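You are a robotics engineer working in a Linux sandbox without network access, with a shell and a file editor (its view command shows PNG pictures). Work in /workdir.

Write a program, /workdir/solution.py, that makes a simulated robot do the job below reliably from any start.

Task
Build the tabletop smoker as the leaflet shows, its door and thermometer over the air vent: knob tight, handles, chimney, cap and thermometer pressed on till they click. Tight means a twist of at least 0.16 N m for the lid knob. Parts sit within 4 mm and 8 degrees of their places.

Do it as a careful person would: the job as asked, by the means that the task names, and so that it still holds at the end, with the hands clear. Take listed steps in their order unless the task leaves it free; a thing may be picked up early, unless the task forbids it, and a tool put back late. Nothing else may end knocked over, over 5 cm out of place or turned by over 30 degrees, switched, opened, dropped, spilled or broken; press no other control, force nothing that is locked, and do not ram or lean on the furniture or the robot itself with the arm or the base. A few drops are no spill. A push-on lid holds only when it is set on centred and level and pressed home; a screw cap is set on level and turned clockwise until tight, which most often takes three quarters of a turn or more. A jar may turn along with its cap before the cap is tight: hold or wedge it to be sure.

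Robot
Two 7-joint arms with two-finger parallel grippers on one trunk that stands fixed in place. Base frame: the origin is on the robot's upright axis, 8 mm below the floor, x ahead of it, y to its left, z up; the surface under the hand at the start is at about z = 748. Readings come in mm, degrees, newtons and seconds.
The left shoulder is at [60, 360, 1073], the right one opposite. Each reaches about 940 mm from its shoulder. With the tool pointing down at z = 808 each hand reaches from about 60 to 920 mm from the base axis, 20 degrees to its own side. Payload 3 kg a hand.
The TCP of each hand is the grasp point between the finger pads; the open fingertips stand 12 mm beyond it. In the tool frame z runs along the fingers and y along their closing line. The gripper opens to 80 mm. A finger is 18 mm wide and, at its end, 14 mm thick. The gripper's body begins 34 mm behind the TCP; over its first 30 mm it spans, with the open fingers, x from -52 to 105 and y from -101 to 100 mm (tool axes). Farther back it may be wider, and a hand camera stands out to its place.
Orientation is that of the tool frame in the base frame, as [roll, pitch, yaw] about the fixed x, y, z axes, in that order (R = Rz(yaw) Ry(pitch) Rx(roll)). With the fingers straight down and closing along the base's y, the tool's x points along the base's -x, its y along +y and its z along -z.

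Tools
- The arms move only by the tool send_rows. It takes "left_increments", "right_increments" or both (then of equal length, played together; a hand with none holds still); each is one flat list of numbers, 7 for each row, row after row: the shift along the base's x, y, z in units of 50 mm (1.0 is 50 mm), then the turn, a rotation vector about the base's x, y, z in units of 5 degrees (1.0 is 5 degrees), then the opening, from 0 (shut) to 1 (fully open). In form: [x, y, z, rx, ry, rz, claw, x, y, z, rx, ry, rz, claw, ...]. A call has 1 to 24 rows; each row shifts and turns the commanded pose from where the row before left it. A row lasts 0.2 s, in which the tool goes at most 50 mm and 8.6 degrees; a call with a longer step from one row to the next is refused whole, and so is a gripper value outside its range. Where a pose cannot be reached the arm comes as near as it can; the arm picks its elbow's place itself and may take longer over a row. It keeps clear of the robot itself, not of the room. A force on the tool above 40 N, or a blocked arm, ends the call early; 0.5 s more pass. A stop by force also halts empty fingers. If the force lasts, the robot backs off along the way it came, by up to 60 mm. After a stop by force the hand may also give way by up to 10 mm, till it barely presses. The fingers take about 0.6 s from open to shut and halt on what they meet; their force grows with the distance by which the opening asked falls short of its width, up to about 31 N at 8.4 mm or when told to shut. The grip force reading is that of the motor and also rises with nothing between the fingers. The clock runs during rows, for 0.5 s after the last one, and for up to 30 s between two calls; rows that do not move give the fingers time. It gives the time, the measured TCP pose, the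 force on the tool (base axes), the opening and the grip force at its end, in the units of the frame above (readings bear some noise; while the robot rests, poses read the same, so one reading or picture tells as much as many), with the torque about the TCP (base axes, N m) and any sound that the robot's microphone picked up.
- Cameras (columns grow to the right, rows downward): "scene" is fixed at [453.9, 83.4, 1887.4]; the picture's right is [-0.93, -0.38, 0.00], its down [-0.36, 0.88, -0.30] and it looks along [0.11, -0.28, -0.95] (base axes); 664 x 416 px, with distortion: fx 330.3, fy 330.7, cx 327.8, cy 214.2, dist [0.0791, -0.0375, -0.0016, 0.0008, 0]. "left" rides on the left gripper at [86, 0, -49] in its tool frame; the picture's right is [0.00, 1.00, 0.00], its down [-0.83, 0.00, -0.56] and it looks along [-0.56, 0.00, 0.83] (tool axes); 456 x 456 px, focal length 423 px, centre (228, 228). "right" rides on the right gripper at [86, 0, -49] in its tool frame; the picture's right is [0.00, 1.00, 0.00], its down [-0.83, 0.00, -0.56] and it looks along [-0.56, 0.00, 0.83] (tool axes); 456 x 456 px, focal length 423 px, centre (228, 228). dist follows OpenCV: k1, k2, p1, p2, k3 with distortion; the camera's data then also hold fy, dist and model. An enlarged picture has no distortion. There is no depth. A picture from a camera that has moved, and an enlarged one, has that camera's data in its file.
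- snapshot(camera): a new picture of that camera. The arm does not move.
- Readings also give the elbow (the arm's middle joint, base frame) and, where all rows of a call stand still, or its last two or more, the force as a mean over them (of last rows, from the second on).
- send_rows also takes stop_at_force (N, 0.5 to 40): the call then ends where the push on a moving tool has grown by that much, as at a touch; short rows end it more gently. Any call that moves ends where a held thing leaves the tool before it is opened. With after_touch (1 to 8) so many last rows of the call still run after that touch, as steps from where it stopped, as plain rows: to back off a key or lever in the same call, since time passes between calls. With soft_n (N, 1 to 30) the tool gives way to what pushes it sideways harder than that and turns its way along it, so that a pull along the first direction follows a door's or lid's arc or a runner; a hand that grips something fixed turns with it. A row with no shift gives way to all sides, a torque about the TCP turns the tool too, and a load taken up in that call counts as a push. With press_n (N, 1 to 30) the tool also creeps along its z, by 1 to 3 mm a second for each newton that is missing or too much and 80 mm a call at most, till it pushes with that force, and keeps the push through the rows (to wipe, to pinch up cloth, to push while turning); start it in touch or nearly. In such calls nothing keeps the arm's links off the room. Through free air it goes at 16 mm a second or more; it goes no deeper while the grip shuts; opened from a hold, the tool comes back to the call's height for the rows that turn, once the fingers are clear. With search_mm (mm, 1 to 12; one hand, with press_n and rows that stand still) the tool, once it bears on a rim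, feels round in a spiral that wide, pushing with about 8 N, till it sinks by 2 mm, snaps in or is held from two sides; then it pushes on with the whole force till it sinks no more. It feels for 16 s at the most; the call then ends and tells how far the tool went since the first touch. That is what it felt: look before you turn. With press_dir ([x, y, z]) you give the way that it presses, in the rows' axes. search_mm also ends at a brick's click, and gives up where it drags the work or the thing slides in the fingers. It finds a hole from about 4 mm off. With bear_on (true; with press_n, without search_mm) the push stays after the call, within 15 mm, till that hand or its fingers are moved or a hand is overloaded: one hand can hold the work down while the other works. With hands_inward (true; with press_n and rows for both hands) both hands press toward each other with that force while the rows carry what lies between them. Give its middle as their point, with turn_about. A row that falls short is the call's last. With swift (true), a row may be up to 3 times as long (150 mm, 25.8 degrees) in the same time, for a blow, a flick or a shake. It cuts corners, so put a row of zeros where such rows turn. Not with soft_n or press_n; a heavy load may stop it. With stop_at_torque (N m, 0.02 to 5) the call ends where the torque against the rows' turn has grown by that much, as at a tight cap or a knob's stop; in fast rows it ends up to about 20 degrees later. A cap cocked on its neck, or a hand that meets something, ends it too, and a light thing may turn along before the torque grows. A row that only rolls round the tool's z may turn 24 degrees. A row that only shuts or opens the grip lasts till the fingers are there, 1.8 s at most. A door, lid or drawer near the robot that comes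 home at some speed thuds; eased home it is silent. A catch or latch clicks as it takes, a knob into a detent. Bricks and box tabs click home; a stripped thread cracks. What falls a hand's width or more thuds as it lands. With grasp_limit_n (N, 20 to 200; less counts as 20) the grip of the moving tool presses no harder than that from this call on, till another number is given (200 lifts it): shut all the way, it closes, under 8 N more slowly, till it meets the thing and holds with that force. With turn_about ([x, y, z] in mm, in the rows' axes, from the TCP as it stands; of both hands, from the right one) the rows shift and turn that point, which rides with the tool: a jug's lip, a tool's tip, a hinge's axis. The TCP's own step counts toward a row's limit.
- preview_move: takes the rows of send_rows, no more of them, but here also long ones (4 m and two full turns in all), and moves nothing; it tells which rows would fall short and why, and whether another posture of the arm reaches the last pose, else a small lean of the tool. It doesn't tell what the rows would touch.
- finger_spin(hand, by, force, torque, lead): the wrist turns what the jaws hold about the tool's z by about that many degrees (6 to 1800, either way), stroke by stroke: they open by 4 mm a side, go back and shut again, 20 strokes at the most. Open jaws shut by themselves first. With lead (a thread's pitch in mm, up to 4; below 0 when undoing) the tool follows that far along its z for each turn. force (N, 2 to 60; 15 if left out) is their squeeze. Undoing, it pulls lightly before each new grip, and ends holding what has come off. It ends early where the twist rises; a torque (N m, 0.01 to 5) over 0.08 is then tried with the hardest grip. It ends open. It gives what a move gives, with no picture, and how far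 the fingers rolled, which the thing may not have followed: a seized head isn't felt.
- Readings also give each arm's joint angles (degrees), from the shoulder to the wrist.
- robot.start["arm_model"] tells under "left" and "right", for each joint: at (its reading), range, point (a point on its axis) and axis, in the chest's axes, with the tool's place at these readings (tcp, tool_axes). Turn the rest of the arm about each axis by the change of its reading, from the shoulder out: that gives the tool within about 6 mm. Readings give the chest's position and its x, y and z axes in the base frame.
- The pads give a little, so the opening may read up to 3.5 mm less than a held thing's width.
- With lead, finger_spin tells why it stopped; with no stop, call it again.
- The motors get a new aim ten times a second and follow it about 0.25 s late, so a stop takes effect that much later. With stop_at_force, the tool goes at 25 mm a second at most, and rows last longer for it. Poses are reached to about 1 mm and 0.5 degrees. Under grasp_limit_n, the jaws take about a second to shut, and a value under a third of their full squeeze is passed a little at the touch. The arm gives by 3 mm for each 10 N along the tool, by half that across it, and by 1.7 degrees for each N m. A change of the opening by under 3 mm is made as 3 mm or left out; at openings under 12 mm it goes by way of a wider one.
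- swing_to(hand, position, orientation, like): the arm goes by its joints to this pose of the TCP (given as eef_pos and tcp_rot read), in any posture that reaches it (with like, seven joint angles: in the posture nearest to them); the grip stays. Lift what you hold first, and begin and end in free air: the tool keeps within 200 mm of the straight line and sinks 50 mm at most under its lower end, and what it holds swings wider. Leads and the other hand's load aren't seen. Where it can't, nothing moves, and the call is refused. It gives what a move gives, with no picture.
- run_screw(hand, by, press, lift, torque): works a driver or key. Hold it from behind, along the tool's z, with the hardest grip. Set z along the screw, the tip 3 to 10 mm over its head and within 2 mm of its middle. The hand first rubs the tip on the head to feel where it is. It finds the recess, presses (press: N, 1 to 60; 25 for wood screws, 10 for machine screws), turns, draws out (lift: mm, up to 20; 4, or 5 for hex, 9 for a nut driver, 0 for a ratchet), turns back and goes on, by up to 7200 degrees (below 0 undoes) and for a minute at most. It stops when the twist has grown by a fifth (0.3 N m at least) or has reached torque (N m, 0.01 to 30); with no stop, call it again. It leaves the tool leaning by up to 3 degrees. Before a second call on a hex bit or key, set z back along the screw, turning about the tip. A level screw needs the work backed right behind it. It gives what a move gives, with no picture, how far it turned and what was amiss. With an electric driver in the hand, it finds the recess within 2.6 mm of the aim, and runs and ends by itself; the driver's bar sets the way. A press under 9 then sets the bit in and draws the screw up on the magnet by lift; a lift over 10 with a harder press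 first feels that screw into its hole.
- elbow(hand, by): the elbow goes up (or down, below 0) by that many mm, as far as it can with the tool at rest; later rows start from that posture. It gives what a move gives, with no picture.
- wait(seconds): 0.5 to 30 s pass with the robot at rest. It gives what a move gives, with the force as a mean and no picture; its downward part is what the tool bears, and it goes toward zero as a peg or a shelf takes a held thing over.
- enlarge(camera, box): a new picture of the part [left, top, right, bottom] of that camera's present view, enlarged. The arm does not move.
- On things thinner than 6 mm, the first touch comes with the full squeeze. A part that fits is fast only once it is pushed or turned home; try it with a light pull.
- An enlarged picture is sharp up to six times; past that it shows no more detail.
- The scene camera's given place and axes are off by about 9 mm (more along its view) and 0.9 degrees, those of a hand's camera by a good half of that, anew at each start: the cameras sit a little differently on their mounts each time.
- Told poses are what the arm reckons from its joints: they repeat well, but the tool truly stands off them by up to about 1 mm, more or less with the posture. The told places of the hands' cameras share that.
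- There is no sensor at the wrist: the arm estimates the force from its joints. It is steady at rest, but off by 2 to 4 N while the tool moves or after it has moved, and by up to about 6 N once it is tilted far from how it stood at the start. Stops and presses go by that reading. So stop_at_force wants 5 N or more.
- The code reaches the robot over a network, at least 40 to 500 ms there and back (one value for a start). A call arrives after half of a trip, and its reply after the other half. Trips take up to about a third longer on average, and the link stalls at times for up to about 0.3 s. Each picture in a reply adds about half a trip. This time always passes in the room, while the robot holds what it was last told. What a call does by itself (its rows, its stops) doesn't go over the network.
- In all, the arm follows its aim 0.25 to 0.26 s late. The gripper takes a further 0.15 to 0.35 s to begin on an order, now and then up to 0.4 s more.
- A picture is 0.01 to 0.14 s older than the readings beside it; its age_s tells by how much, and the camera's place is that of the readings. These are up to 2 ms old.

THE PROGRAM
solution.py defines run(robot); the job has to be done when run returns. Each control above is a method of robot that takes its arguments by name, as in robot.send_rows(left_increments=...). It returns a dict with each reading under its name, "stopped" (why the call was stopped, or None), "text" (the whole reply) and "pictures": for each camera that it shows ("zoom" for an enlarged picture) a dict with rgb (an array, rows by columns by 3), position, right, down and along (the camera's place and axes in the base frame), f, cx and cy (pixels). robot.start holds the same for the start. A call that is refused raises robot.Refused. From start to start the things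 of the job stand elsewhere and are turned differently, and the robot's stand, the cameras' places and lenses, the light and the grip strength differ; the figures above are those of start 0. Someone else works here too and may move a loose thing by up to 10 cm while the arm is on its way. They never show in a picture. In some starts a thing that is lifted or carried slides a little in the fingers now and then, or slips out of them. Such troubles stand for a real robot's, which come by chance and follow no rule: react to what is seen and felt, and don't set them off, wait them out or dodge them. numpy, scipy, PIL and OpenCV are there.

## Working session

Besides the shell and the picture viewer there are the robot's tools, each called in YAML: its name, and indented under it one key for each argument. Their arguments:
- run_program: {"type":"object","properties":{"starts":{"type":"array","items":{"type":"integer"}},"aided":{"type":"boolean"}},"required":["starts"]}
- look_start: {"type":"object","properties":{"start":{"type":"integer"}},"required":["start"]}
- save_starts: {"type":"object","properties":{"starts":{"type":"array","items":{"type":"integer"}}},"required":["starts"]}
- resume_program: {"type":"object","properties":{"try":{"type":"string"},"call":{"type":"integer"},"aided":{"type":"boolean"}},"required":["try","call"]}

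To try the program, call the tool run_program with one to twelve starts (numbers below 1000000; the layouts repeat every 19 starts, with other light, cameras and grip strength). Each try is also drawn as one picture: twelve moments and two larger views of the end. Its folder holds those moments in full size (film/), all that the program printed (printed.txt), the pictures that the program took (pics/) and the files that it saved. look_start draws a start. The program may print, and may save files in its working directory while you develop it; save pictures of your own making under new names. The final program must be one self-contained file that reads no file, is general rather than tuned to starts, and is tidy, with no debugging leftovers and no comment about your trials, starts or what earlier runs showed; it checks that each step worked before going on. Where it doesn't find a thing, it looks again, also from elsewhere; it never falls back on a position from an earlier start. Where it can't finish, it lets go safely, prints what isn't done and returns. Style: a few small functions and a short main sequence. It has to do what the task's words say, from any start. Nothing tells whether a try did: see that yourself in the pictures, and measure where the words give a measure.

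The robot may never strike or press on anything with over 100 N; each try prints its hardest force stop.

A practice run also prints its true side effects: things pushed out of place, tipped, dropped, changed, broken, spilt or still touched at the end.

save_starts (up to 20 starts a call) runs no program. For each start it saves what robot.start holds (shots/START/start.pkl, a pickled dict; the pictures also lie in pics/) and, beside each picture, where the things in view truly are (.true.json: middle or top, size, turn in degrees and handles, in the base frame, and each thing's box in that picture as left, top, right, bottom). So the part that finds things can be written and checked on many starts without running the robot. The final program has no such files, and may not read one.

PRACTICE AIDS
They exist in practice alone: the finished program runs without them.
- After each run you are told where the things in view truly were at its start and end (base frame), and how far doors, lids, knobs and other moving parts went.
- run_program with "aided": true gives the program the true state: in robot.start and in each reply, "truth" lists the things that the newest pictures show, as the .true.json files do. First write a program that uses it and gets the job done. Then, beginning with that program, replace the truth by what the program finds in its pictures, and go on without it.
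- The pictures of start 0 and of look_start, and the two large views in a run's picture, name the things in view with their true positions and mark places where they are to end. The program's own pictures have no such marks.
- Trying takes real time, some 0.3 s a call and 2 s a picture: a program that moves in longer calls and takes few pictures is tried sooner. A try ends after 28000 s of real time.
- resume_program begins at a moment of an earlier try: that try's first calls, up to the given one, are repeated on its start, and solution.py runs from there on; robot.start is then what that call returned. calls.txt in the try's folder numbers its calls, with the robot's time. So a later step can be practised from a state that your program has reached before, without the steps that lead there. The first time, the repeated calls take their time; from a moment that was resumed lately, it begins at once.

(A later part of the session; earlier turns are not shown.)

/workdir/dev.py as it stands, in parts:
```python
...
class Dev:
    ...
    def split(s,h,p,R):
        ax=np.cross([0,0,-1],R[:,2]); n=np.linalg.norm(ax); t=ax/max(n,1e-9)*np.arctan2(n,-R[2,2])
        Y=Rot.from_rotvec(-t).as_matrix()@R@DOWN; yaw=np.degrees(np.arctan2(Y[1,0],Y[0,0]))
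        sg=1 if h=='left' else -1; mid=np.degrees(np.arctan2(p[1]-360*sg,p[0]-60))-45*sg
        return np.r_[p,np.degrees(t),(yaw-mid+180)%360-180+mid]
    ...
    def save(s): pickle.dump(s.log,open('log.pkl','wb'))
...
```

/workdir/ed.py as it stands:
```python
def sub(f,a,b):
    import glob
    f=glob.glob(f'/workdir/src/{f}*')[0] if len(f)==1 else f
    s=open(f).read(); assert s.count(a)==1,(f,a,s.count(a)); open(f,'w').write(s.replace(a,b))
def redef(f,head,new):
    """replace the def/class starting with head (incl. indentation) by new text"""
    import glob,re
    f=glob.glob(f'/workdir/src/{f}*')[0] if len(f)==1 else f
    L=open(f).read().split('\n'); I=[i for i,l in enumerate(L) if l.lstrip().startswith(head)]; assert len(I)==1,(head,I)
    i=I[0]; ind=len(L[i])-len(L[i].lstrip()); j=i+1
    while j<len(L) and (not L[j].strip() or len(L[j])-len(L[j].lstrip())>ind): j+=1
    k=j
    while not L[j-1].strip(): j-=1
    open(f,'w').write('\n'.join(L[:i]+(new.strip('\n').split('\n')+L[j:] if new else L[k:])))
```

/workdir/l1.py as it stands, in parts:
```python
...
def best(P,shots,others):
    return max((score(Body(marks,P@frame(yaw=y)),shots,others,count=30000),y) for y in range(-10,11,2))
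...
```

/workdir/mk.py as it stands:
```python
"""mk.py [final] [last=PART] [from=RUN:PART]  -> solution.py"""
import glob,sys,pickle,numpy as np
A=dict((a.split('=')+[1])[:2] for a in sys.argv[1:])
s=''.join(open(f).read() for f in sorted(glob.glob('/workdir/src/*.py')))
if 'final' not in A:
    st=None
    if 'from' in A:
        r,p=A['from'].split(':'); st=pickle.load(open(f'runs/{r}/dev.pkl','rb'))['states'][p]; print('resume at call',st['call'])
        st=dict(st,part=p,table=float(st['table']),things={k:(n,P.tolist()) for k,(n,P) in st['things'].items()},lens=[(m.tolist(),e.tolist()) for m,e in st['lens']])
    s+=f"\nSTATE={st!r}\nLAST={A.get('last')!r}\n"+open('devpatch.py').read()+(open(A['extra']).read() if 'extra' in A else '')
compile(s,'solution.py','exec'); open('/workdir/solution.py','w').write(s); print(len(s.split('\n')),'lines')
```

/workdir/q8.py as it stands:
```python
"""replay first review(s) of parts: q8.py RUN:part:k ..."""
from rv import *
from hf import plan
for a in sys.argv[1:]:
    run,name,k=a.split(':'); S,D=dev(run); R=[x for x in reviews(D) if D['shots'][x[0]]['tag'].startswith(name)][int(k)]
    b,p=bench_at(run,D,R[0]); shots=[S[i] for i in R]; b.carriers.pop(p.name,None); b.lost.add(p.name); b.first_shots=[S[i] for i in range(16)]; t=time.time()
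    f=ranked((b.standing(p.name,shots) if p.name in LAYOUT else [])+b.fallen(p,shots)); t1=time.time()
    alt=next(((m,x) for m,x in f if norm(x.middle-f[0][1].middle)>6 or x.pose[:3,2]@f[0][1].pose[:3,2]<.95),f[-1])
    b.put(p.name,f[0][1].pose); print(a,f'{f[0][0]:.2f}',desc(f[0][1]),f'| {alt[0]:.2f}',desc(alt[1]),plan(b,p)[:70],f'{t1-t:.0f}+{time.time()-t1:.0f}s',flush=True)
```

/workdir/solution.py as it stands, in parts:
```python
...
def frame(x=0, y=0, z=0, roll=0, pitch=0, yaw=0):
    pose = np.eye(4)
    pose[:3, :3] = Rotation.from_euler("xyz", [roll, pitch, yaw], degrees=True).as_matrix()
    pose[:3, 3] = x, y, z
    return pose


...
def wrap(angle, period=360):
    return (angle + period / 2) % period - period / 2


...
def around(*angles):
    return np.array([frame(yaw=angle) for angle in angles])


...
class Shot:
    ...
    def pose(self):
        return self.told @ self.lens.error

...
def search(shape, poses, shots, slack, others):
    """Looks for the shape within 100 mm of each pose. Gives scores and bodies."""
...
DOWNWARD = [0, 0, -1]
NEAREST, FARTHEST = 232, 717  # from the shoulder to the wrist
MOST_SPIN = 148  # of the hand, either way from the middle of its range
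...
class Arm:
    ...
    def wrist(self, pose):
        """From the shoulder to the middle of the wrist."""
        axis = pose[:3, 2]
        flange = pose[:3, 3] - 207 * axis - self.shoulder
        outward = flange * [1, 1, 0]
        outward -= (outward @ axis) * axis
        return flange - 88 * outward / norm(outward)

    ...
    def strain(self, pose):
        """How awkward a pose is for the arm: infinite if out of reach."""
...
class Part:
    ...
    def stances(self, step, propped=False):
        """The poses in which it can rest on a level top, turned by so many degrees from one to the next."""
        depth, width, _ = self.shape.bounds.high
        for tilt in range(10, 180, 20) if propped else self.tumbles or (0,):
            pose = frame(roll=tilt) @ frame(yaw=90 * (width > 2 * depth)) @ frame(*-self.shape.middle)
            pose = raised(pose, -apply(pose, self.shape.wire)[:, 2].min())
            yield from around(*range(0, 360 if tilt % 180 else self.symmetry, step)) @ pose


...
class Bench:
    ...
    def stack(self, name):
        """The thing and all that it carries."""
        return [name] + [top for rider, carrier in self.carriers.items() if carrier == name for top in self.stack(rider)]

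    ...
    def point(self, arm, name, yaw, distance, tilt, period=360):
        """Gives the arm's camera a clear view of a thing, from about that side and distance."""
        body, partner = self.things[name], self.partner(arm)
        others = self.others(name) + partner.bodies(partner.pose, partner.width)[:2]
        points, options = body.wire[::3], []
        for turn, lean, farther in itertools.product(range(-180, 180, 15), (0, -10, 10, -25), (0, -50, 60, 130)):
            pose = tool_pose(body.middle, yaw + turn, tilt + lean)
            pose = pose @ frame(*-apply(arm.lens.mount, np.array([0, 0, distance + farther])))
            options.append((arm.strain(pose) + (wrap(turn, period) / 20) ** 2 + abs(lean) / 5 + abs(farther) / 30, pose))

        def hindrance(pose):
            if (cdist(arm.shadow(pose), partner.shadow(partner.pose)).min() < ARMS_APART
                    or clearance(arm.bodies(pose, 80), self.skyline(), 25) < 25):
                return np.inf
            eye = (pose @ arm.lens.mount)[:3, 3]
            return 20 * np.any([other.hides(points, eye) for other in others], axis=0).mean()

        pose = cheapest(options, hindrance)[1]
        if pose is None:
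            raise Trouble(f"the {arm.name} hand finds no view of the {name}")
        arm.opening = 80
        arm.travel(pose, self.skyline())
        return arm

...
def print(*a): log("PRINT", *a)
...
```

```bash
cd /workdir && export OMP_NUM_THREADS=1 OPENBLAS_NUM_THREADS=1; python3 - <<'E'
from ed import *
sub('e','''        """The poses in which it can rest on a level top, turned by so many degrees from one to the next."""
        depth, width, _ = self.shape.bounds.high
        for tilt in range(10, 180, 20) if propped else self.tumbles or (0,):
''','''        """The poses in which it can rest, freely or propped up, turned by so many degrees from one to the next."""
        depth, width, _ = self.shape.bounds.high
        for tilt in range(10, min(180, max(self.tumbles) + 30), 20) if propped else self.tumbles or (0,):
''')
E
python3 q8.py 035_start148:chunk:0 033_start116:chunk:0 035_start150:door:0 033_start131:door:0 2>&1 | head -c 1000
rm -rf src_036; cp -r src src_036; python3 mk.py final; python3 - <<'E'
import ast,re,collections
s=open('/workdir/solution.py').read(); t=ast.parse(s)
words=collections.Counter(re.findall(r'[A-Za-z_]\w*',s))
names=set()
for n in ast.walk(t):
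    if isinstance(n,(ast.FunctionDef,ast.ClassDef)): names.add(n.name)
    elif isinstance(n,ast.Name) and isinstance(n.ctx,ast.Store): names.add(n.id)
    elif isinstance(n,ast.alias): names.add((n.asname or n.name).split('.')[0])
print('unused',[n for n in names if words[n]<2])
print('longest line',max(map(len,s.split('\n'))),'over 120:',sum(len(l)>120 for l in s.split('\n')))
print('longest funcs',sorted([(n.end_lineno-n.lineno+1,n.name) for n in ast.walk(t) if isinstance(n,ast.FunctionDef)])[-4:])
print([l.strip() for l in s.split('\n') if re.search(r'open\(|pickle|truth|debug|TODO|print\(',l)])
E
```

```text
035_start148:chunk:0 0.61 [663.   7. 751.] t0 | 0.23 [664.   8. 747.] t81  r0 12/12 34+17s
033_start116:chunk:0 0.59 [568.  54. 768.] t0 | 0.25 [567.  54. 766.] t88  l0 0/0 32+1s
035_start150:door:0 0.47 [ 591. -208.  760.] t115 | 0.34 [ 607. -205.  767.] t65  l0 13/12 l2 42/48 46+9s
033_start131:door:0 0.49 [ 624. -189.  756.] t112 | 0.38 [ 608. -194.  763.] t67  r8 10/12 l2 42/48 52+19s
1610 lines
unused []
longest line 127 over 120: 12
longest funcs [(19, 'common_spots'), (19, 'insert'), (23, 'point'), (30, 'adjust')]
['print(f"{part.name}: {trouble}")', 'print("The smoker is built.")', 'print(f"Stopped: {trouble}. Not done: {\', \'.join(part.name for part in to_do)}.")']
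```

```bash
cd /workdir && awk 'length>120{print FILENAME": "$0}' src/*.py | cut -c5-
```

```text
b_shapes.py:     *(Box((inner, 87), 6, (z - 3, z), at=at) for at in around(*range(30, 360, 60)) for inner, z in ((78, 112), (68, 67))))
c_vision.py:     near, far = (Body(body.shape, about(centre, frame(*amounts * slack)) @ body.pose) for amounts in (0 * best[0], best[0]))
d_arm.py:         forearm = np.arcsin(wrist[2] / stretch) - np.arccos(min(1, (stretch ** 2 + 393 ** 2 - 327 ** 2) / (2 * 393 * stretch)))
d_arm.py:         corners = np.array([self.shoulder, self.shoulder + self.wrist(pose), pose[:3, 3] - 207 * pose[:3, 2], pose[:3, 3]])
e_parts.py: HANDLE_GRIPS += [Grip(frame(0, *at, yaw=90), 69, 80, 77, cost=25) for at in ((0, 25), (3, 22), (6, 22), (7, 27), (0, 16))]
f_bench.py:         return [name] + [top for rider, carrier in self.carriers.items() if carrier == name for top in self.stack(rider)]
f_bench.py:         self.places = [frame(*(a + b) / 2) for a, b in itertools.combinations_with_replacement(feet, 2) if norm(a - b) < 300]
f_bench.py:         return all(norm((body.pose - other.pose)[:2, 3]) > 0.8 * sum(b.shape.bounds.high[:2].min() for b in (body, other))
f_bench.py:         return [(mark, Body(part.shape, levelled(body.pose)) if part.symmetry == ROUND else body) for mark, body in found]
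f_bench.py:             options.append((arm.strain(pose) + (wrap(turn, period) / 20) ** 2 + abs(lean) / 5 + abs(farther) / 30, pose))
f_bench.py:                 danger = functools.partial(risk, arm, tool, grip.release if seated else grip.opening, grip.width, body, others)
g_steps.py:                for (arm, grip, *_), ways in ways_to_hold(bench, part, bench.seat(part), seated=True).items() for way in ways]
```

```bash
cd /workdir && export OMP_NUM_THREADS=1 OPENBLAS_NUM_THREADS=1; python3 - <<'E'
from ed import *
sub('b','''for at in around(*range(30, 360, 60)) for inner, z in''','''for at in around(*range(30, 360, 60))
      for inner, z in''')
sub('c','''@ body.pose) for amounts in (0 * best[0]''','''@ body.pose)
                 for amounts in (0 * best[0]''')
sub('d','''        forearm = np.arcsin(wrist[2] / stretch) - np.arccos(min(1, (stretch ** 2 + 393 ** 2 - 327 ** 2) / (2 * 393 * stretch)))
''','''        cosine = (stretch ** 2 + LOWER_ARM ** 2 - UPPER_ARM ** 2) / (2 * LOWER_ARM * stretch)
        forearm = np.arcsin(wrist[2] / stretch) - np.arccos(min(1, cosine))
''')
sub('d','''NEAREST, FARTHEST = 232''','''UPPER_ARM, LOWER_ARM = 327, 393
NEAREST, FARTHEST = 232''')
sub('d','''        corners = np.array([self.shoulder, self.shoulder + self.wrist(pose), pose[:3, 3] - 207 * pose[:3, 2], pose[:3, 3]])
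''','''        flange = pose[:3, 3] - 207 * pose[:3, 2]
        corners = np.array([self.shoulder, self.shoulder + self.wrist(pose), flange, pose[:3, 3]])
''')
sub('e','''69, 80, 77, cost=25) for at in''','''69, 80, 77, cost=25)
                 for at in''')
sub('f','''        return [name] + [top for rider, carrier in self.carriers.items() if carrier == name for top in self.stack(rider)]
''','''        riders = [rider for rider, carrier in self.carriers.items() if carrier == name]
        return [name] + [top for rider in riders for top in self.stack(rider)]
''')
sub('f','''        self.places = [frame(*(a + b) / 2) for a, b in itertools.combinations_with_replacement(feet, 2) if norm(a - b) < 300]
''','''        pairs = itertools.combinations_with_replacement(feet, 2)
        self.places = [frame(*(a + b) / 2) for a, b in pairs if norm(a - b) < 300]
''')
sub('f','''[:2, 3]) > 0.8 * sum(b.shape.bounds.high[:2].min() for b in (body, other))
                   for other''','''[:2, 3])
                   > 0.8 * sum(b.shape.bounds.high[:2].min() for b in (body, other)) for other''')
sub('f','''ROUND else body) for mark, body in found]''','''ROUND else body)
                for mark, body in found]''')
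sub('f','''        for turn, lean, farther in itertools''','''        for turn, nod, farther in itertools''')
sub('f','''yaw + turn, tilt + lean)''','''yaw + turn, tilt + nod)''')
sub('f','''            options.append((arm.strain(pose) + (wrap(turn, period) / 20) ** 2 + abs(lean) / 5 + abs(farther) / 30, pose))
''','''            detour = (wrap(turn, period) / 20) ** 2 + abs(nod) / 5 + abs(farther) / 30
            options.append((arm.strain(pose) + detour, pose))
''')
sub('f','''                danger = functools.partial(risk, arm, tool, grip.release if seated else grip.opening, grip.width, body, others)
''','''                opening = grip.release if seated else grip.opening
                danger = functools.partial(risk, arm, tool, opening, grip.width, body, others)
''')
sub('g','''seated=True).items() for way in ways]''','''seated=True).items()
               for way in ways]''')
E
rm -rf src_036; cp -r src src_036; python3 mk.py final; awk 'length>120' solution.py | wc -l; N="[2]" python3 t4.py | cut -c1-200; cp solution.py final_036.py; md5sum solution.py
```

```text
1622 lines
0
2: bask:l0 chun:l0 barr:l0 door:r12 left:r18(0,7)* righ:r6(0,6)* pan:r6(0,4)* grat:l0 lid:r12 knob:r-48 chim:l12 cap:l12 ther:r0 27s
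08203c52b4dde5b476df591f17fb67e0  solution.py
```

run_program:
  starts: [200,201,202,203,204,205,206]

```text
start 200: the program ran to its end; ended at 1838 s after 923 calls; force stops 0; side effects: none; picture: runs/036_start200/film.png
truly, at the start (base frame, mm): fire bowl middle [740.0, 60.0, 793.0], turned -80.0 degrees; charcoal basket middle [598.0, 215.0, 765.0], turned -51.0 degrees; hickory chunk middle [495.0, 119.0, 762.0], turned -12.0 degrees; smoker barrel middle [846.0, 302.0, 810.0], turned -60.0 degrees; fire door middle [595.0, -224.0, 788.0], turned -80.0 degrees; water pan middle [681.0, -417.0, 776.0], turned -116.0 degrees; cooking grate middle [543.0, 410.0, 757.0], turned -72.0 degrees; smoker lid middle [794.0, -159.0, 779.0], turned -80.0 degrees; side handle middle [916.0, -298.0, 766.0], turned -102.0 degrees; side handle middle [906.0, -347.0, 766.0], turned -102.0 degrees; lid knob middle [737.0, -262.0, 761.0], turned -84.0 degrees; chimney middle [573.0, -93.0, 784.0], turned -80.0 degrees; chimney cap middle [583.0, -149.0, 768.0], turned -80.0 degrees; lid thermometer middle [563.0, -34.0, 780.0], turned -80.0 degrees; parts stand middle [581.0, -137.0, 767.0], turned -80.0 degrees
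truly, at the end (base frame, mm): fire bowl middle [740.0, 60.0, 793.0], turned -81.0 degrees; smoker barrel middle [731.0, 57.0, 898.0], turned -80.0 degrees; fire door middle [642.0, 41.0, 890.0], turned -80.0 degrees; smoker lid middle [737.0, 57.0, 991.0], turned -78.0 degrees; side handle middle [717.0, 169.0, 940.0], turned -82.0 degrees; side handle middle [756.0, -54.0, 940.0], turned -80.0 degrees; lid knob middle [737.0, 57.0, 1029.0], turned -102.0 degrees; chimney middle [781.0, 67.0, 1042.0], turned -78.0 degrees; chimney cap middle [781.0, 67.0, 1076.0], turned -21.0 degrees; lid thermometer middle [692.0, 48.0, 1010.0], turned -84.0 degrees; hopper middle [477.0, 615.0, 781.0], turned -80.0 degrees
chunk: the chunk is not where it was expected
The smoker is built.

start 201: the program ran to its end; ended at 1769 s after 907 calls; force stops 0; side effects: none; picture: runs/036_start201/film.png
truly, at the start (base frame, mm): fire bowl middle [617.0, -369.0, 788.0], turned -115.0 degrees; charcoal basket middle [590.0, -147.0, 759.0], turned -105.0 degrees; hickory chunk middle [469.0, -129.0, 756.0], turned 171.0 degrees; smoker barrel middle [806.0, -178.0, 804.0], turned -104.0 degrees; fire door middle [337.0, -503.0, 782.0], turned -115.0 degrees; water pan middle [302.0, -737.0, 770.0], turned -151.0 degrees; cooking grate middle [645.0, 43.0, 751.0], turned -105.0 degrees; smoker lid middle [531.0, -583.0, 773.0], turned -111.0 degrees; side handle middle [539.0, -766.0, 761.0], turned -99.0 degrees; side handle middle [531.0, -815.0, 761.0], turned -99.0 degrees; lid knob middle [243.0, -599.0, 755.0], turned 36.0 degrees; chimney middle [395.0, -384.0, 778.0], turned -115.0 degrees; chimney cap middle [371.0, -435.0, 762.0], turned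 -115.0 degrees; lid thermometer middle [421.0, -329.0, 774.0], turned -115.0 degrees; parts stand middle [376.0, -424.0, 761.0], turned -115.0 degrees
truly, at the end (base frame, mm): fire bowl middle [618.0, -369.0, 788.0], turned -115.0 degrees; smoker barrel middle [610.0, -364.0, 892.0], turned -116.0 degrees; fire door middle [527.0, -325.0, 884.0], turned 64.0 degrees; smoker lid middle [614.0, -367.0, 985.0], turned -113.0 degrees; side handle middle [664.0, -265.0, 935.0], turned -115.0 degrees; side handle middle [566.0, -468.0, 935.0], turned -116.0 degrees; lid knob middle [614.0, -367.0, 1023.0], turned 87.0 degrees; chimney middle [655.0, -384.0, 1036.0], turned -85.0 degrees; chimney cap middle [655.0, -384.0, 1071.0], turned -99.0 degrees; lid thermometer middle [571.0, -348.0, 1004.0], turned -100.0 degrees
grate: the right hand was stopped: stopped in row 21 (right hand): the held thing left the tool; the commanded pose is now the measured one
The smoker is built.

start 202: the program ran to its end; ended at 1586 s after 833 calls; force stops 0; side effects: none; picture: runs/036_start202/film.png
truly, at the start (base frame, mm): fire bowl middle [729.0, 30.0, 799.0], turned -72.0 degrees; charcoal basket middle [513.0, 140.0, 770.0], turned -72.0 degrees; hickory chunk middle [482.0, 18.0, 767.0], turned 86.0 degrees; smoker barrel middle [663.0, 276.0, 815.0], turned -72.0 degrees; fire door middle [610.0, -241.0, 793.0], turned -72.0 degrees; water pan middle [693.0, -387.0, 781.0], turned 50.0 degrees; cooking grate middle [472.0, 352.0, 762.0], turned -62.0 degrees; smoker lid middle [813.0, -180.0, 784.0], turned -72.0 degrees; side handle middle [899.0, -339.0, 771.0], turned -62.0 degrees; side handle middle [922.0, -383.0, 771.0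], turned -62.0 degrees; lid knob middle [830.0, -456.0, 766.0], turned -178.0 degrees; chimney middle [572.0, -114.0, 789.0], turned -72.0 degrees; chimney cap middle [589.0, -169.0, 773.0], turned -72.0 degrees; lid thermometer middle [555.0, -57.0, 785.0], turned -72.0 degrees; parts stand middle [586.0, -157.0, 772.0], turned -72.0 degrees; skin spout middle [535.0, 569.0, 799.0], turned 96.0 degrees
truly, at the end (base frame, mm): fire bowl middle [730.0, 29.0, 799.0], turned -73.0 degrees; smoker barrel middle [721.0, 28.0, 903.0], turned -73.0 degrees; fire door middle [634.0, 1.0, 895.0], turned -72.0 degrees; smoker lid middle [726.0, 30.0, 996.0], turned -72.0 degrees; side handle middle [693.0, 138.0, 946.0], turned -73.0 degrees; side handle middle [761.0, -78.0, 946.0], turned -72.0 degrees; lid knob middle [726.0, 30.0, 1034.0], turned -176.0 degrees; chimney middle [769.0, 44.0, 1047.0], turned -117.0 degrees; chimney cap middle [769.0, 44.0, 1081.0], turned 18.0 degrees; lid thermometer middle [682.0, 17.0, 1015.0], turned -66.0 degrees; hopper middle [391.0, 542.0, 786.0], turned -72.0 degrees; skin spout middle [535.0, 569.0, 799.0], turned 96.0 degrees; cone screen middle [499.0, 683.0, 800.0], turned 81.0 degrees; pulp bowl middle [335.0, 702.0, 774.0], turned -72.0 degrees
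The smoker is built.

start 203: the program ran to its end; ended at 2000 s after 1033 calls; force stops 0; side effects: none; picture: runs/036_start203/film.png
truly, at the start (base frame, mm): fire bowl middle [682.0, -268.0, 787.0], turned -90.0 degrees; charcoal basket middle [634.0, -89.0, 759.0], turned -81.0 degrees; hickory chunk middle [509.0, -93.0, 756.0], turned -107.0 degrees; smoker barrel middle [865.0, -109.0, 804.0], turned -101.0 degrees; fire door middle [379.0, -416.0, 782.0], turned -121.0 degrees; water pan middle [359.0, -692.0, 770.0], turned -103.0 degrees; cooking grate middle [668.0, 134.0, 751.0], turned -103.0 degrees; smoker lid middle [578.0, -492.0, 773.0], turned -113.0 degrees; side handle middle [548.0, -634.0, 760.0], turned -83.0 degrees; side handle middle [554.0, -684.0, 760.0], turned -83.0 degrees; lid knob middle [570.0, -755.0, 755.0], turned 70.0 degrees; chimney middle [449.0, -303.0, 778.0], turned -121.0 degrees; chimney cap middle [419.0, -352.0, 762.0], turned -121.0 degrees; lid thermometer middle [480.0, -252.0, 774.0], turned -121.0 degrees; parts stand middle [426.0, -342.0, 761.0], turned -121.0 degrees; handle rest middle [551.0, -659.0, 748.0], turned -83.0 degrees
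truly, at the end (base frame, mm): fire bowl middle [683.0, -268.0, 787.0], turned -90.0 degrees; smoker barrel middle [674.0, -267.0, 892.0], turned -90.0 degrees; fire door middle [583.0, -266.0, 884.0], turned 90.0 degrees; smoker lid middle [679.0, -266.0, 985.0], turned -91.0 degrees; side handle middle [680.0, -154.0, 934.0], turned -90.0 degrees; side handle middle [679.0, -380.0, 934.0], turned -90.0 degrees; lid knob middle [679.0, -266.0, 1023.0], turned 131.0 degrees; chimney middle [724.0, -266.0, 1036.0], turned -140.0 degrees; chimney cap middle [724.0, -266.0, 1070.0], turned -105.0 degrees; lid thermometer middle [633.0, -265.0, 1004.0], turned -79.0 degrees
chimney: the right hand was stopped: stopped in row 4 (right hand): the held thing left the tool; the commanded pose is now the measured one
chimney: the right hand was stopped: stopped in row 3 (right hand): the held thing left the tool; the commanded pose is now the measured one
The smoker is built.

start 204: the program ran to its end; ended at 1987 s after 909 calls; force stops 0; side effects: none; picture: runs/036_start204/film.png
truly, at the start (base frame, mm): fire bowl middle [682.0, -287.0, 784.0], turned -118.0 degrees; charcoal basket middle [688.0, -65.0, 756.0], turned -129.0 degrees; hickory chunk middle [553.0, -140.0, 753.0], turned -91.0 degrees; smoker barrel middle [899.0, -136.0, 801.0], turned -94.0 degrees; fire door middle [406.0, -392.0, 779.0], turned -118.0 degrees; water pan middle [381.0, -555.0, 767.0], turned -104.0 degrees; cooking grate middle [732.0, 122.0, 748.0], turned -108.0 degrees; smoker lid middle [589.0, -493.0, 770.0], turned -113.0 degrees; side handle middle [580.0, -693.0, 757.0], turned -117.0 degrees; side handle middle [557.0, -738.0, 757.0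], turned -117.0 degrees; lid knob middle [466.0, -701.0, 752.0], turned 28.0 degrees; chimney middle [470.0, -276.0, 775.0], turned -118.0 degrees; chimney cap middle [443.0, -326.0, 759.0], turned -118.0 degrees; lid thermometer middle [498.0, -223.0, 771.0], turned -118.0 degrees; parts stand middle [448.0, -316.0, 758.0], turned -118.0 degrees
truly, at the end (base frame, mm): fire bowl middle [683.0, -287.0, 784.0], turned -118.0 degrees; smoker barrel middle [675.0, -281.0, 889.0], turned -118.0 degrees; fire door middle [595.0, -239.0, 881.0], turned -118.0 degrees; cooking grate middle [681.0, -285.0, 948.0], turned -118.0 degrees; smoker lid middle [680.0, -283.0, 982.0], turned -117.0 degrees; side handle middle [734.0, -184.0, 931.0], turned -118.0 degrees; side handle middle [627.0, -383.0, 931.0], turned -117.0 degrees; lid knob middle [680.0, -283.0, 1020.0], turned 76.0 degrees; chimney middle [720.0, -303.0, 1033.0], turned -102.0 degrees; chimney cap middle [720.0, -303.0, 1067.0], turned -116.0 degrees; lid thermometer middle [639.0, -262.0, 1001.0], turned -85.0 degrees
pan: the pan is not where it was expected
The smoker is built.

start 205: the program ran to its end; ended at 2423 s after 1040 calls; force stops 0; side effects: none; picture: runs/036_start205/film.png
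truly, at the start (base frame, mm): fire bowl middle [789.0, -62.0, 798.0], turned -113.0 degrees; charcoal basket middle [704.0, 129.0, 769.0], turned -93.0 degrees; hickory chunk middle [597.0, 52.0, 766.0], turned -142.0 degrees; smoker barrel middle [899.0, 168.0, 814.0], turned -113.0 degrees; fire door middle [516.0, -207.0, 792.0], turned -115.0 degrees; water pan middle [491.0, -366.0, 780.0], turned -159.0 degrees; cooking grate middle [821.0, 336.0, 761.0], turned -101.0 degrees; smoker lid middle [716.0, -276.0, 783.0], turned -113.0 degrees; side handle middle [718.0, -438.0, 771.0], turned -112.0 degrees; side handle middle [699.0, -484.0, 771.0], turned -112.0 degrees; lid knob middle [534.0, -506.0, 765.0], turned 126.0 degrees; chimney middle [574.0, -88.0, 788.0], turned -115.0 degrees; chimney cap middle [550.0, -139.0, 772.0], turned -115.0 degrees; lid thermometer middle [600.0, -33.0, 784.0], turned -115.0 degrees; parts stand middle [555.0, -128.0, 771.0], turned -115.0 degrees; handle rest middle [709.0, -461.0, 758.0], turned -112.0 degrees
truly, at the end (base frame, mm): fire bowl middle [789.0, -62.0, 798.0], turned -113.0 degrees; smoker barrel middle [781.0, -57.0, 902.0], turned -114.0 degrees; fire door middle [697.0, -20.0, 894.0], turned -114.0 degrees; smoker lid middle [787.0, -58.0, 995.0], turned -113.0 degrees; side handle middle [831.0, 45.0, 945.0], turned -114.0 degrees; side handle middle [741.0, -163.0, 945.0], turned -113.0 degrees; lid knob middle [787.0, -58.0, 1033.0], turned 149.0 degrees; chimney middle [828.0, -75.0, 1046.0], turned -145.0 degrees; chimney cap middle [828.0, -75.0, 1080.0], turned -172.0 degrees; lid thermometer middle [745.0, -40.0, 1014.0], turned -113.0 degrees
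chunk: the chunk is not where it was expected
chimney: the right hand was stopped: stopped in row 1 (right hand): the held thing left the tool; the commanded pose is now the measured one
The smoker is built.

start 206: the program ran to its end; ended at 2026 s after 962 calls; force stops 0; side effects: none; picture: runs/036_start206/film.png
truly, at the start (base frame, mm): fire bowl middle [738.0, 48.0, 784.0], turned -81.0 degrees; charcoal basket middle [569.0, 216.0, 755.0], turned -66.0 degrees; hickory chunk middle [487.0, 135.0, 752.0], turned 52.0 degrees; smoker barrel middle [840.0, 236.0, 800.0], turned -59.0 degrees; fire door middle [579.0, -201.0, 778.0], turned -81.0 degrees; water pan middle [643.0, -409.0, 766.0], turned 64.0 degrees; cooking grate middle [535.0, 406.0, 747.0], turned -71.0 degrees; smoker lid middle [789.0, -172.0, 769.0], turned -81.0 degrees; side handle middle [829.0, -350.0, 757.0], turned -56.0 degrees; side handle middle [857.0, -392.0, 757.0], turned -56.0 degrees; lid knob middle [900.0, -300.0, 751.0], turned -120.0 degrees; chimney middle [561.0, -70.0, 774.0], turned -81.0 degrees; chimney cap middle [569.0, -127.0, 758.0], turned -81.0 degrees; lid thermometer middle [553.0, -10.0, 770.0], turned -81.0 degrees; parts stand middle [567.0, -115.0, 757.0], turned -81.0 degrees
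truly, at the end (base frame, mm): fire bowl middle [739.0, 47.0, 784.0], turned -82.0 degrees; smoker barrel middle [732.0, 46.0, 888.0], turned -81.0 degrees; fire door middle [641.0, 32.0, 880.0], turned -81.0 degrees; smoker lid middle [737.0, 47.0, 981.0], turned -82.0 degrees; side handle middle [720.0, 158.0, 931.0], turned -80.0 degrees; side handle middle [755.0, -65.0, 931.0], turned -81.0 degrees; lid knob middle [737.0, 47.0, 1019.0], turned -39.0 degrees; chimney middle [782.0, 54.0, 1032.0], turned -111.0 degrees; chimney cap middle [782.0, 54.0, 1067.0], turned -66.0 degrees; lid thermometer middle [692.0, 40.0, 1000.0], turned -68.0 degrees; hopper middle [485.0, 606.0, 771.0], turned -81.0 degrees
lid: the lid does not sit right
The smoker is built.
```

```bash
cd /workdir; python3 - <<'E'
from PIL import Image
import glob
ims=[Image.open(f).crop((0,600,640,1000)) for f in sorted(glob.glob('/workdir/runs/036_start20[1356]/film.png'))]
o=Image.new('RGB',(1280,800))
for i,m in enumerate(ims): o.paste(m,(640*(i%2),400*(i//2)))
o.save('/workdir/pics/a.png')
E
md5sum solution.py
```

```text
08203c52b4dde5b476df591f17fb67e0  solution.py
```

View /workdir/pics/a.png

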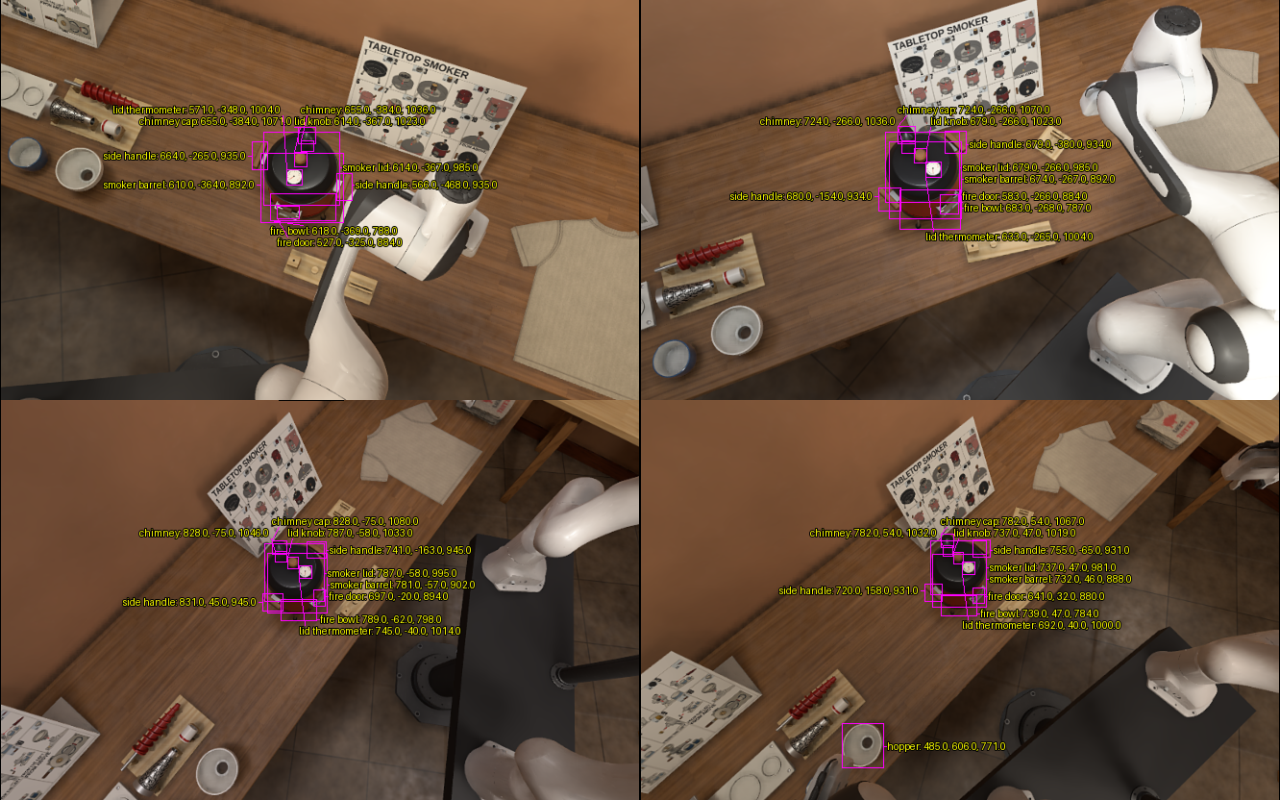

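run_program:
  starts: [207,208,209,210,211,212,213]

```text
start 207: the program ran to its end; ended at 1734 s after 918 calls; force stops 0; side effects: none; picture: runs/037_start207/film.png
truly, at the start (base frame, mm): fire bowl middle [766.0, 58.0, 782.0], turned -71.0 degrees; charcoal basket middle [519.0, 151.0, 753.0], turned -76.0 degrees; hickory chunk middle [503.0, 32.0, 750.0], turned -69.0 degrees; smoker barrel middle [678.0, 277.0, 798.0], turned -76.0 degrees; fire door middle [613.0, -208.0, 776.0], turned -80.0 degrees; water pan middle [667.0, -486.0, 764.0], turned -68.0 degrees; cooking grate middle [492.0, 366.0, 745.0], turned -66.0 degrees; smoker lid middle [749.0, -194.0, 767.0], turned -48.0 degrees; side handle middle [918.0, -347.0, 754.0], turned -90.0 degrees; side handle middle [918.0, -397.0, 754.0], turned -90.0 degrees; lid knob middle [840.0, -461.0, 749.0], turned -37.0 degrees; chimney middle [592.0, -77.0, 772.0], turned -80.0 degrees; chimney cap middle [602.0, -133.0, 756.0], turned -80.0 degrees; lid thermometer middle [582.0, -17.0, 768.0], turned -80.0 degrees; parts stand middle [599.0, -121.0, 755.0], turned -80.0 degrees
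truly, at the end (base frame, mm): fire bowl middle [766.0, 57.0, 782.0], turned -71.0 degrees; smoker barrel middle [759.0, 54.0, 886.0], turned -70.0 degrees; fire door middle [673.0, 23.0, 878.0], turned -70.0 degrees; smoker lid middle [763.0, 56.0, 979.0], turned -70.0 degrees; side handle middle [726.0, 163.0, 929.0], turned -72.0 degrees; side handle middle [802.0, -50.0, 929.0], turned -71.0 degrees; lid knob middle [763.0, 56.0, 1017.0], turned -32.0 degrees; chimney middle [806.0, 71.0, 1030.0], turned -86.0 degrees; chimney cap middle [806.0, 71.0, 1064.0], turned -88.0 degrees; lid thermometer middle [720.0, 40.0, 998.0], turned -120.0 degrees; hopper middle [425.0, 561.0, 769.0], turned -76.0 degrees
barrel: the left hand was stopped: stopped in row 6 (left hand): the held thing left the tool; the commanded pose is now the measured one
The smoker is built.

start 208: the program ran to its end; ended at 1984 s after 842 calls; force stops 0; side effects: none; picture: runs/037_start208/film.png
truly, at the start (base frame, mm): fire bowl middle [741.0, 10.0, 797.0], turned -76.0 degrees; charcoal basket middle [556.0, 118.0, 768.0], turned -57.0 degrees; hickory chunk middle [538.0, 26.0, 765.0], turned -76.0 degrees; smoker barrel middle [782.0, 305.0, 813.0], turned -63.0 degrees; fire door middle [606.0, -253.0, 791.0], turned -76.0 degrees; water pan middle [706.0, -467.0, 779.0], turned 97.0 degrees; cooking grate middle [504.0, 348.0, 760.0], turned -66.0 degrees; smoker lid middle [803.0, -218.0, 782.0], turned -64.0 degrees; side handle middle [923.0, -372.0, 770.0], turned -94.0 degrees; side handle middle [920.0, -422.0, 770.0], turned -94.0 degrees; lid knob middle [859.0, -314.0, 764.0], turned -84.0 degrees; chimney middle [575.0, -124.0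, 787.0], turned -76.0 degrees; chimney cap middle [589.0, -179.0, 771.0], turned -76.0 degrees; lid thermometer middle [561.0, -65.0, 783.0], turned -76.0 degrees; parts stand middle [586.0, -168.0, 770.0], turned -76.0 degrees; hopper middle [435.0, 542.0, 784.0], turned -76.0 degrees
truly, at the end (base frame, mm): fire bowl middle [741.0, 10.0, 797.0], turned -76.0 degrees; smoker barrel middle [733.0, 7.0, 901.0], turned -76.0 degrees; fire door middle [645.0, -15.0, 893.0], turned -76.0 degrees; smoker lid middle [738.0, 8.0, 994.0], turned -74.0 degrees; side handle middle [711.0, 118.0, 944.0], turned -78.0 degrees; side handle middle [765.0, -101.0, 944.0], turned -75.0 degrees; lid knob middle [738.0, 8.0, 1032.0], turned -53.0 degrees; chimney middle [781.0, 21.0, 1045.0], turned -103.0 degrees; chimney cap middle [781.0, 21.0, 1080.0], turned -78.0 degrees; lid thermometer middle [694.0, -5.0, 1013.0], turned -58.0 degrees; hopper middle [435.0, 542.0, 784.0], turned -76.0 degrees; cone screen middle [550.0, 677.0, 798.0], turned 77.0 degrees; skin spout middle [579.0, 561.0, 797.0], turned 93.0 degrees
The smoker is built.

start 209: the program ran to its end; ended at 1801 s after 945 calls; force stops 0; side effects: none; picture: runs/037_start209/film.png
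truly, at the start (base frame, mm): fire bowl middle [670.0, 249.0, 790.0], turned -74.0 degrees; charcoal basket middle [510.0, 400.0, 761.0], turned -84.0 degrees; hickory chunk middle [445.0, 284.0, 758.0], turned -66.0 degrees; smoker barrel middle [755.0, 519.0, 806.0], turned -99.0 degrees; fire door middle [545.0, -20.0, 784.0], turned -74.0 degrees; water pan middle [633.0, -157.0, 772.0], turned -80.0 degrees; cooking grate middle [420.0, 577.0, 753.0], turned -64.0 degrees; smoker lid middle [739.0, 43.0, 775.0], turned -55.0 degrees; side handle middle [879.0, -99.0, 763.0], turned -54.0 degrees; side handle middle [908.0, -139.0, 763.0], turned -54.0 degrees; lid knob middle [814.0, -247.0, 757.0], turned 180.0 degrees; chimney middle [510.0, 108.0, 780.0], turned -74.0 degrees; chimney cap middle [526.0, 53.0, 764.0], turned -74.0 degrees; lid thermometer middle [493.0, 166.0, 776.0], turned -74.0 degrees; parts stand middle [522.0, 65.0, 763.0], turned -74.0 degrees
truly, at the end (base frame, mm): fire bowl middle [671.0, 248.0, 790.0], turned -74.0 degrees; smoker barrel middle [661.0, 246.0, 894.0], turned -74.0 degrees; fire door middle [574.0, 222.0, 886.0], turned -74.0 degrees; smoker lid middle [667.0, 247.0, 987.0], turned -74.0 degrees; side handle middle [635.0, 356.0, 937.0], turned -73.0 degrees; side handle middle [698.0, 139.0, 937.0], turned -74.0 degrees; lid knob middle [667.0, 247.0, 1025.0], turned 166.0 degrees; chimney middle [711.0, 259.0, 1038.0], turned -59.0 degrees; chimney cap middle [711.0, 259.0, 1073.0], turned -31.0 degrees; lid thermometer middle [623.0, 234.0, 1006.0], turned -106.0 degrees
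left handle: the left handle had to be set down for another grasp
The smoker is built.

start 210: the program ran to its end; ended at 1944 s after 778 calls; force stops 0; side effects: none; picture: runs/037_start210/film.png
truly, at the start (base frame, mm): fire bowl middle [725.0, 56.0, 783.0], turned -79.0 degrees; charcoal basket middle [524.0, 192.0, 754.0], turned -79.0 degrees; hickory chunk middle [523.0, 85.0, 751.0], turned -79.0 degrees; smoker barrel middle [689.0, 309.0, 799.0], turned -79.0 degrees; fire door middle [574.0, -198.0, 777.0], turned -79.0 degrees; water pan middle [648.0, -340.0, 765.0], turned -79.0 degrees; cooking grate middle [534.0, 417.0, 746.0], turned -55.0 degrees; smoker lid middle [783.0, -162.0, 768.0], turned -79.0 degrees; side handle middle [896.0, -315.0, 755.0], turned -104.0 degrees; side handle middle [884.0, -364.0, 755.0], turned -104.0 degrees; lid knob middle [831.0, -423.0, 750.0], turned 33.0 degrees; chimney middle [552.0, -68.0, 773.0], turned -79.0 degrees; chimney cap middle [562.0, -124.0, 757.0], turned -79.0 degrees; lid thermometer middle [541.0, -8.0, 769.0], turned -79.0 degrees; parts stand middle [560.0, -112.0, 756.0], turned -79.0 degrees; hopper middle [452.0, 605.0, 770.0], turned -79.0 degrees
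truly, at the end (base frame, mm): fire bowl middle [725.0, 56.0, 783.0], turned -79.0 degrees; charcoal basket middle [721.0, 57.0, 794.0], turned -79.0 degrees; hickory chunk middle [722.0, 57.0, 794.0], turned -100.0 degrees; smoker barrel middle [716.0, 53.0, 887.0], turned -79.0 degrees; fire door middle [627.0, 35.0, 879.0], turned -79.0 degrees; water pan middle [648.0, -340.0, 765.0], turned -79.0 degrees; cooking grate middle [534.0, 417.0, 746.0], turned -55.0 degrees; smoker lid middle [783.0, -162.0, 768.0], turned -79.0 degrees; side handle middle [700.0, 165.0, 930.0], turned -77.0 degrees; side handle middle [1018.0, -475.0, 741.0], turned -38.0 degrees; lid knob middle [831.0, -423.0, 750.0], turned 33.0 degrees; chimney middle [552.0, -68.0, 773.0], turned -79.0 degrees; chimney cap middle [562.0, -124.0, 757.0], turned -79.0 degrees; lid thermometer middle [541.0, -8.0, 769.0], turned -79.0 degrees; hopper middle [452.0, 605.0, 770.0], turned -79.0 degrees
right handle: the right hand was stopped: stopped in row 6 (right hand): the held thing left the tool; the commanded pose is now the measured one
right handle: no hand can take the right handle where it is
right handle: no hand can take the right handle where it is
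right handle: no hand can take the right handle where it is
right handle: no hand can take the right handle where it is
right handle: no hand can take the right handle where it is
right handle: no hand can take the right handle where it is
right handle: no hand can take the right handle where it is
right handle: no hand can take the right handle where it is
Stopped: the right handle could not be fitted. Not done: right handle, pan, grate, lid, knob, chimney, cap, thermometer.

start 211: the program ran to its end; ended at 1658 s after 833 calls; force stops 0; side effects: smoker slots tipped; picture: runs/037_start211/film.png
truly, at the start (base frame, mm): fire bowl middle [739.0, 35.0, 796.0], turned -62.0 degrees; charcoal basket middle [519.0, 130.0, 768.0], turned -83.0 degrees; hickory chunk middle [487.0, -3.0, 765.0], turned -160.0 degrees; smoker barrel middle [679.0, 260.0, 813.0], turned -78.0 degrees; fire door middle [577.0, -250.0, 791.0], turned -78.0 degrees; water pan middle [661.0, -397.0, 779.0], turned -77.0 degrees; cooking grate middle [497.0, 354.0, 760.0], turned -68.0 degrees; smoker lid middle [792.0, -196.0, 782.0], turned -53.0 degrees; side handle middle [898.0, -354.0, 769.0], turned -106.0 degrees; side handle middle [885.0, -402.0, 769.0], turned -106.0 degrees; lid knob middle [949.0, -452.0, 764.0], turned 66.0 degrees; chimney middle [551.0, -120.0, 787.0], turned -78.0 degrees; chimney cap middle [563.0, -176.0, 771.0], turned -78.0 degrees; lid thermometer middle [539.0, -61.0, 783.0], turned -78.0 degrees; parts stand middle [560.0, -164.0, 770.0], turned -78.0 degrees; hopper middle [434.0, 550.0, 784.0], turned -78.0 degrees
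truly, at the end (base frame, mm): fire bowl middle [740.0, 35.0, 796.0], turned -62.0 degrees; smoker barrel middle [733.0, 32.0, 901.0], turned -62.0 degrees; fire door middle [653.0, -11.0, 893.0], turned -62.0 degrees; smoker lid middle [738.0, 35.0, 994.0], turned -60.0 degrees; side handle middle [685.0, 134.0, 943.0], turned -62.0 degrees; side handle middle [791.0, -66.0, 943.0], turned -62.0 degrees; lid knob middle [738.0, 35.0, 1032.0], turned 34.0 degrees; chimney middle [777.0, 58.0, 1045.0], turned -44.0 degrees; chimney cap middle [777.0, 58.0, 1079.0], turned -13.0 degrees; lid thermometer middle [699.0, 12.0, 1013.0], turned -108.0 degrees; hopper middle [434.0, 550.0, 784.0], turned -78.0 degrees; cone screen middle [555.0, 681.0, 797.0], turned 75.0 degrees; skin spout middle [580.0, 563.0, 797.0], turned 90.0 degrees
The smoker is built.

start 212: the program ran to its end; ended at 1574 s after 836 calls; force stops 0; side effects: none; picture: runs/037_start212/film.png
truly, at the start (base frame, mm): fire bowl middle [736.0, 58.0, 781.0], turned -70.0 degrees; charcoal basket middle [540.0, 161.0, 752.0], turned -62.0 degrees; hickory chunk middle [523.0, 15.0, 749.0], turned -78.0 degrees; smoker barrel middle [729.0, 331.0, 797.0], turned -50.0 degrees; fire door middle [636.0, -243.0, 775.0], turned -70.0 degrees; water pan middle [735.0, -443.0, 763.0], turned -51.0 degrees; cooking grate middle [467.0, 372.0, 744.0], turned -60.0 degrees; smoker lid middle [808.0, -158.0, 766.0], turned -59.0 degrees; side handle middle [904.0, -327.0, 754.0], turned -55.0 degrees; side handle middle [933.0, -367.0, 754.0], turned -55.0 degrees; lid knob middle [680.0, -320.0, 748.0], turned -39.0 degrees; chimney middle [593.0, -117.0, 771.0], turned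 -70.0 degrees; chimney cap middle [612.0, -171.0, 755.0], turned -70.0 degrees; lid thermometer middle [573.0, -60.0, 767.0], turned -70.0 degrees; parts stand middle [608.0, -160.0, 754.0], turned -70.0 degrees; handle rest middle [918.0, -347.0, 741.0], turned -55.0 degrees
truly, at the end (base frame, mm): fire bowl middle [736.0, 58.0, 781.0], turned -70.0 degrees; smoker barrel middle [726.0, 56.0, 885.0], turned -70.0 degrees; fire door middle [641.0, 26.0, 877.0], turned -70.0 degrees; smoker lid middle [732.0, 60.0, 978.0], turned -68.0 degrees; side handle middle [694.0, 165.0, 928.0], turned -71.0 degrees; side handle middle [770.0, -48.0, 928.0], turned -70.0 degrees; lid knob middle [732.0, 60.0, 1017.0], turned -13.0 degrees; chimney middle [774.0, 76.0, 1030.0], turned -8.0 degrees; chimney cap middle [774.0, 76.0, 1064.0], turned 9.0 degrees; lid thermometer middle [689.0, 43.0, 998.0], turned -70.0 degrees; hopper middle [380.0, 558.0, 768.0], turned -70.0 degrees; skin spout middle [522.0, 591.0, 781.0], turned 98.0 degrees; cone screen middle [482.0, 704.0, 782.0], turned 83.0 degrees
The smoker is built.

start 213: the program ran to its end; ended at 1834 s after 883 calls; force stops 0; side effects: none; picture: runs/037_start213/film.png
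truly, at the start (base frame, mm): fire bowl middle [753.0, 32.0, 785.0], turned -81.0 degrees; charcoal basket middle [554.0, 167.0, 757.0], turned -87.0 degrees; hickory chunk middle [517.0, 25.0, 754.0], turned 19.0 degrees; smoker barrel middle [724.0, 285.0, 802.0], turned -81.0 degrees; fire door middle [597.0, -219.0, 780.0], turned -81.0 degrees; water pan middle [764.0, -495.0, 768.0], turned 131.0 degrees; cooking grate middle [545.0, 388.0, 749.0], turned -71.0 degrees; smoker lid middle [806.0, -188.0, 771.0], turned -81.0 degrees; side handle middle [870.0, -324.0, 758.0], turned -68.0 degrees; side handle middle [888.0, -371.0, 758.0], turned -68.0 degrees; chimney middle [577.0, -88.0, 776.0], turned -81.0 degrees; chimney cap middle [586.0, -144.0, 760.0], turned -81.0 degrees; lid thermometer middle [568.0, -28.0, 772.0], turned -81.0 degrees; parts stand middle [584.0, -132.0, 759.0], turned -81.0 degrees
truly, at the end (base frame, mm): fire bowl middle [754.0, 32.0, 785.0], turned -81.0 degrees; smoker barrel middle [746.0, 31.0, 890.0], turned -80.0 degrees; fire door middle [656.0, 15.0, 882.0], turned -80.0 degrees; smoker lid middle [751.0, 33.0, 983.0], turned -79.0 degrees; side handle middle [732.0, 143.0, 932.0], turned -81.0 degrees; side handle middle [771.0, -80.0, 932.0], turned -80.0 degrees; lid knob middle [751.0, 33.0, 1021.0], turned -98.0 degrees; chimney middle [795.0, 41.0, 1034.0], turned -109.0 degrees; chimney cap middle [795.0, 41.0, 1068.0], turned -82.0 degrees; lid thermometer middle [706.0, 24.0, 1002.0], turned -67.0 degrees; hopper middle [493.0, 587.0, 773.0], turned -81.0 degrees
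The smoker is built.
```

```bash
cd /workdir; ls runs/037_start211/pics | wc -l; ls runs/037_start211/pics | grep png | sed -n '30,200p' | tr '\n' ' ' | sed 's/.png//g' | head -c 1500; ls runs/037_start211/film | tr '\n' ' '; python3 - <<'E'
from PIL import Image
import glob
F=sorted(glob.glob('/workdir/runs/037_start211/film/*.png')); print(Image.open(F[0]).size)
o=Image.new('RGB',(1200,600))
for i,f in enumerate(F[4:]): o.paste(Image.open(f).crop((320,70,470,220)).resize((300,300),Image.LANCZOS),(300*(i%4),300*(i//4)))
o.save('/workdir/pics/a.png')
E
```

```text
228
137_left 157_left 159_zoom 162_zoom 177_zoom 179_left 183_zoom 186_left 194_left 212_left 214_zoom 216_zoom 231_left 234_left 240_right 244_zoom 251_right 268_right 270_zoom 272_zoom 288_zoom 290_right 295_right 299_zoom 303_right 319_right 321_zoom 323_zoom 348_right 352_zoom 359_right 378_right 380_zoom 382_zoom 406_right 410_zoom 417_right 436_right 438_zoom 440_zoom 453_zoom 455_right 462_left 465_zoom 470_left 484_left 486_zoom 488_zoom 502_zoom 505_left 510_right 513_zoom 519_right 537_right 539_zoom 541_zoom 555_zoom 557_right 560_zoom 564_zoom 572_right 590_right 592_zoom 594_zoom 610_zoom 737_left 740_zoom 743_zoom 748_zoom 755_left 773_left 775_zoom 777_zoom 796_zoom 800_zoom 807_left 824_left 826_zoom 828_zoom 847_zoom 850_zoom 856_right 873_right 875_zoom 877_zoom 00_0s.png 01_48s.png 02_81s.png 03_170s.png 04_275s.png 05_383s.png 06_593s.png 07_779s.png 08_968s.png 09_1194s.png 10_1398s.png 11_1658s.png (640, 400)
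```

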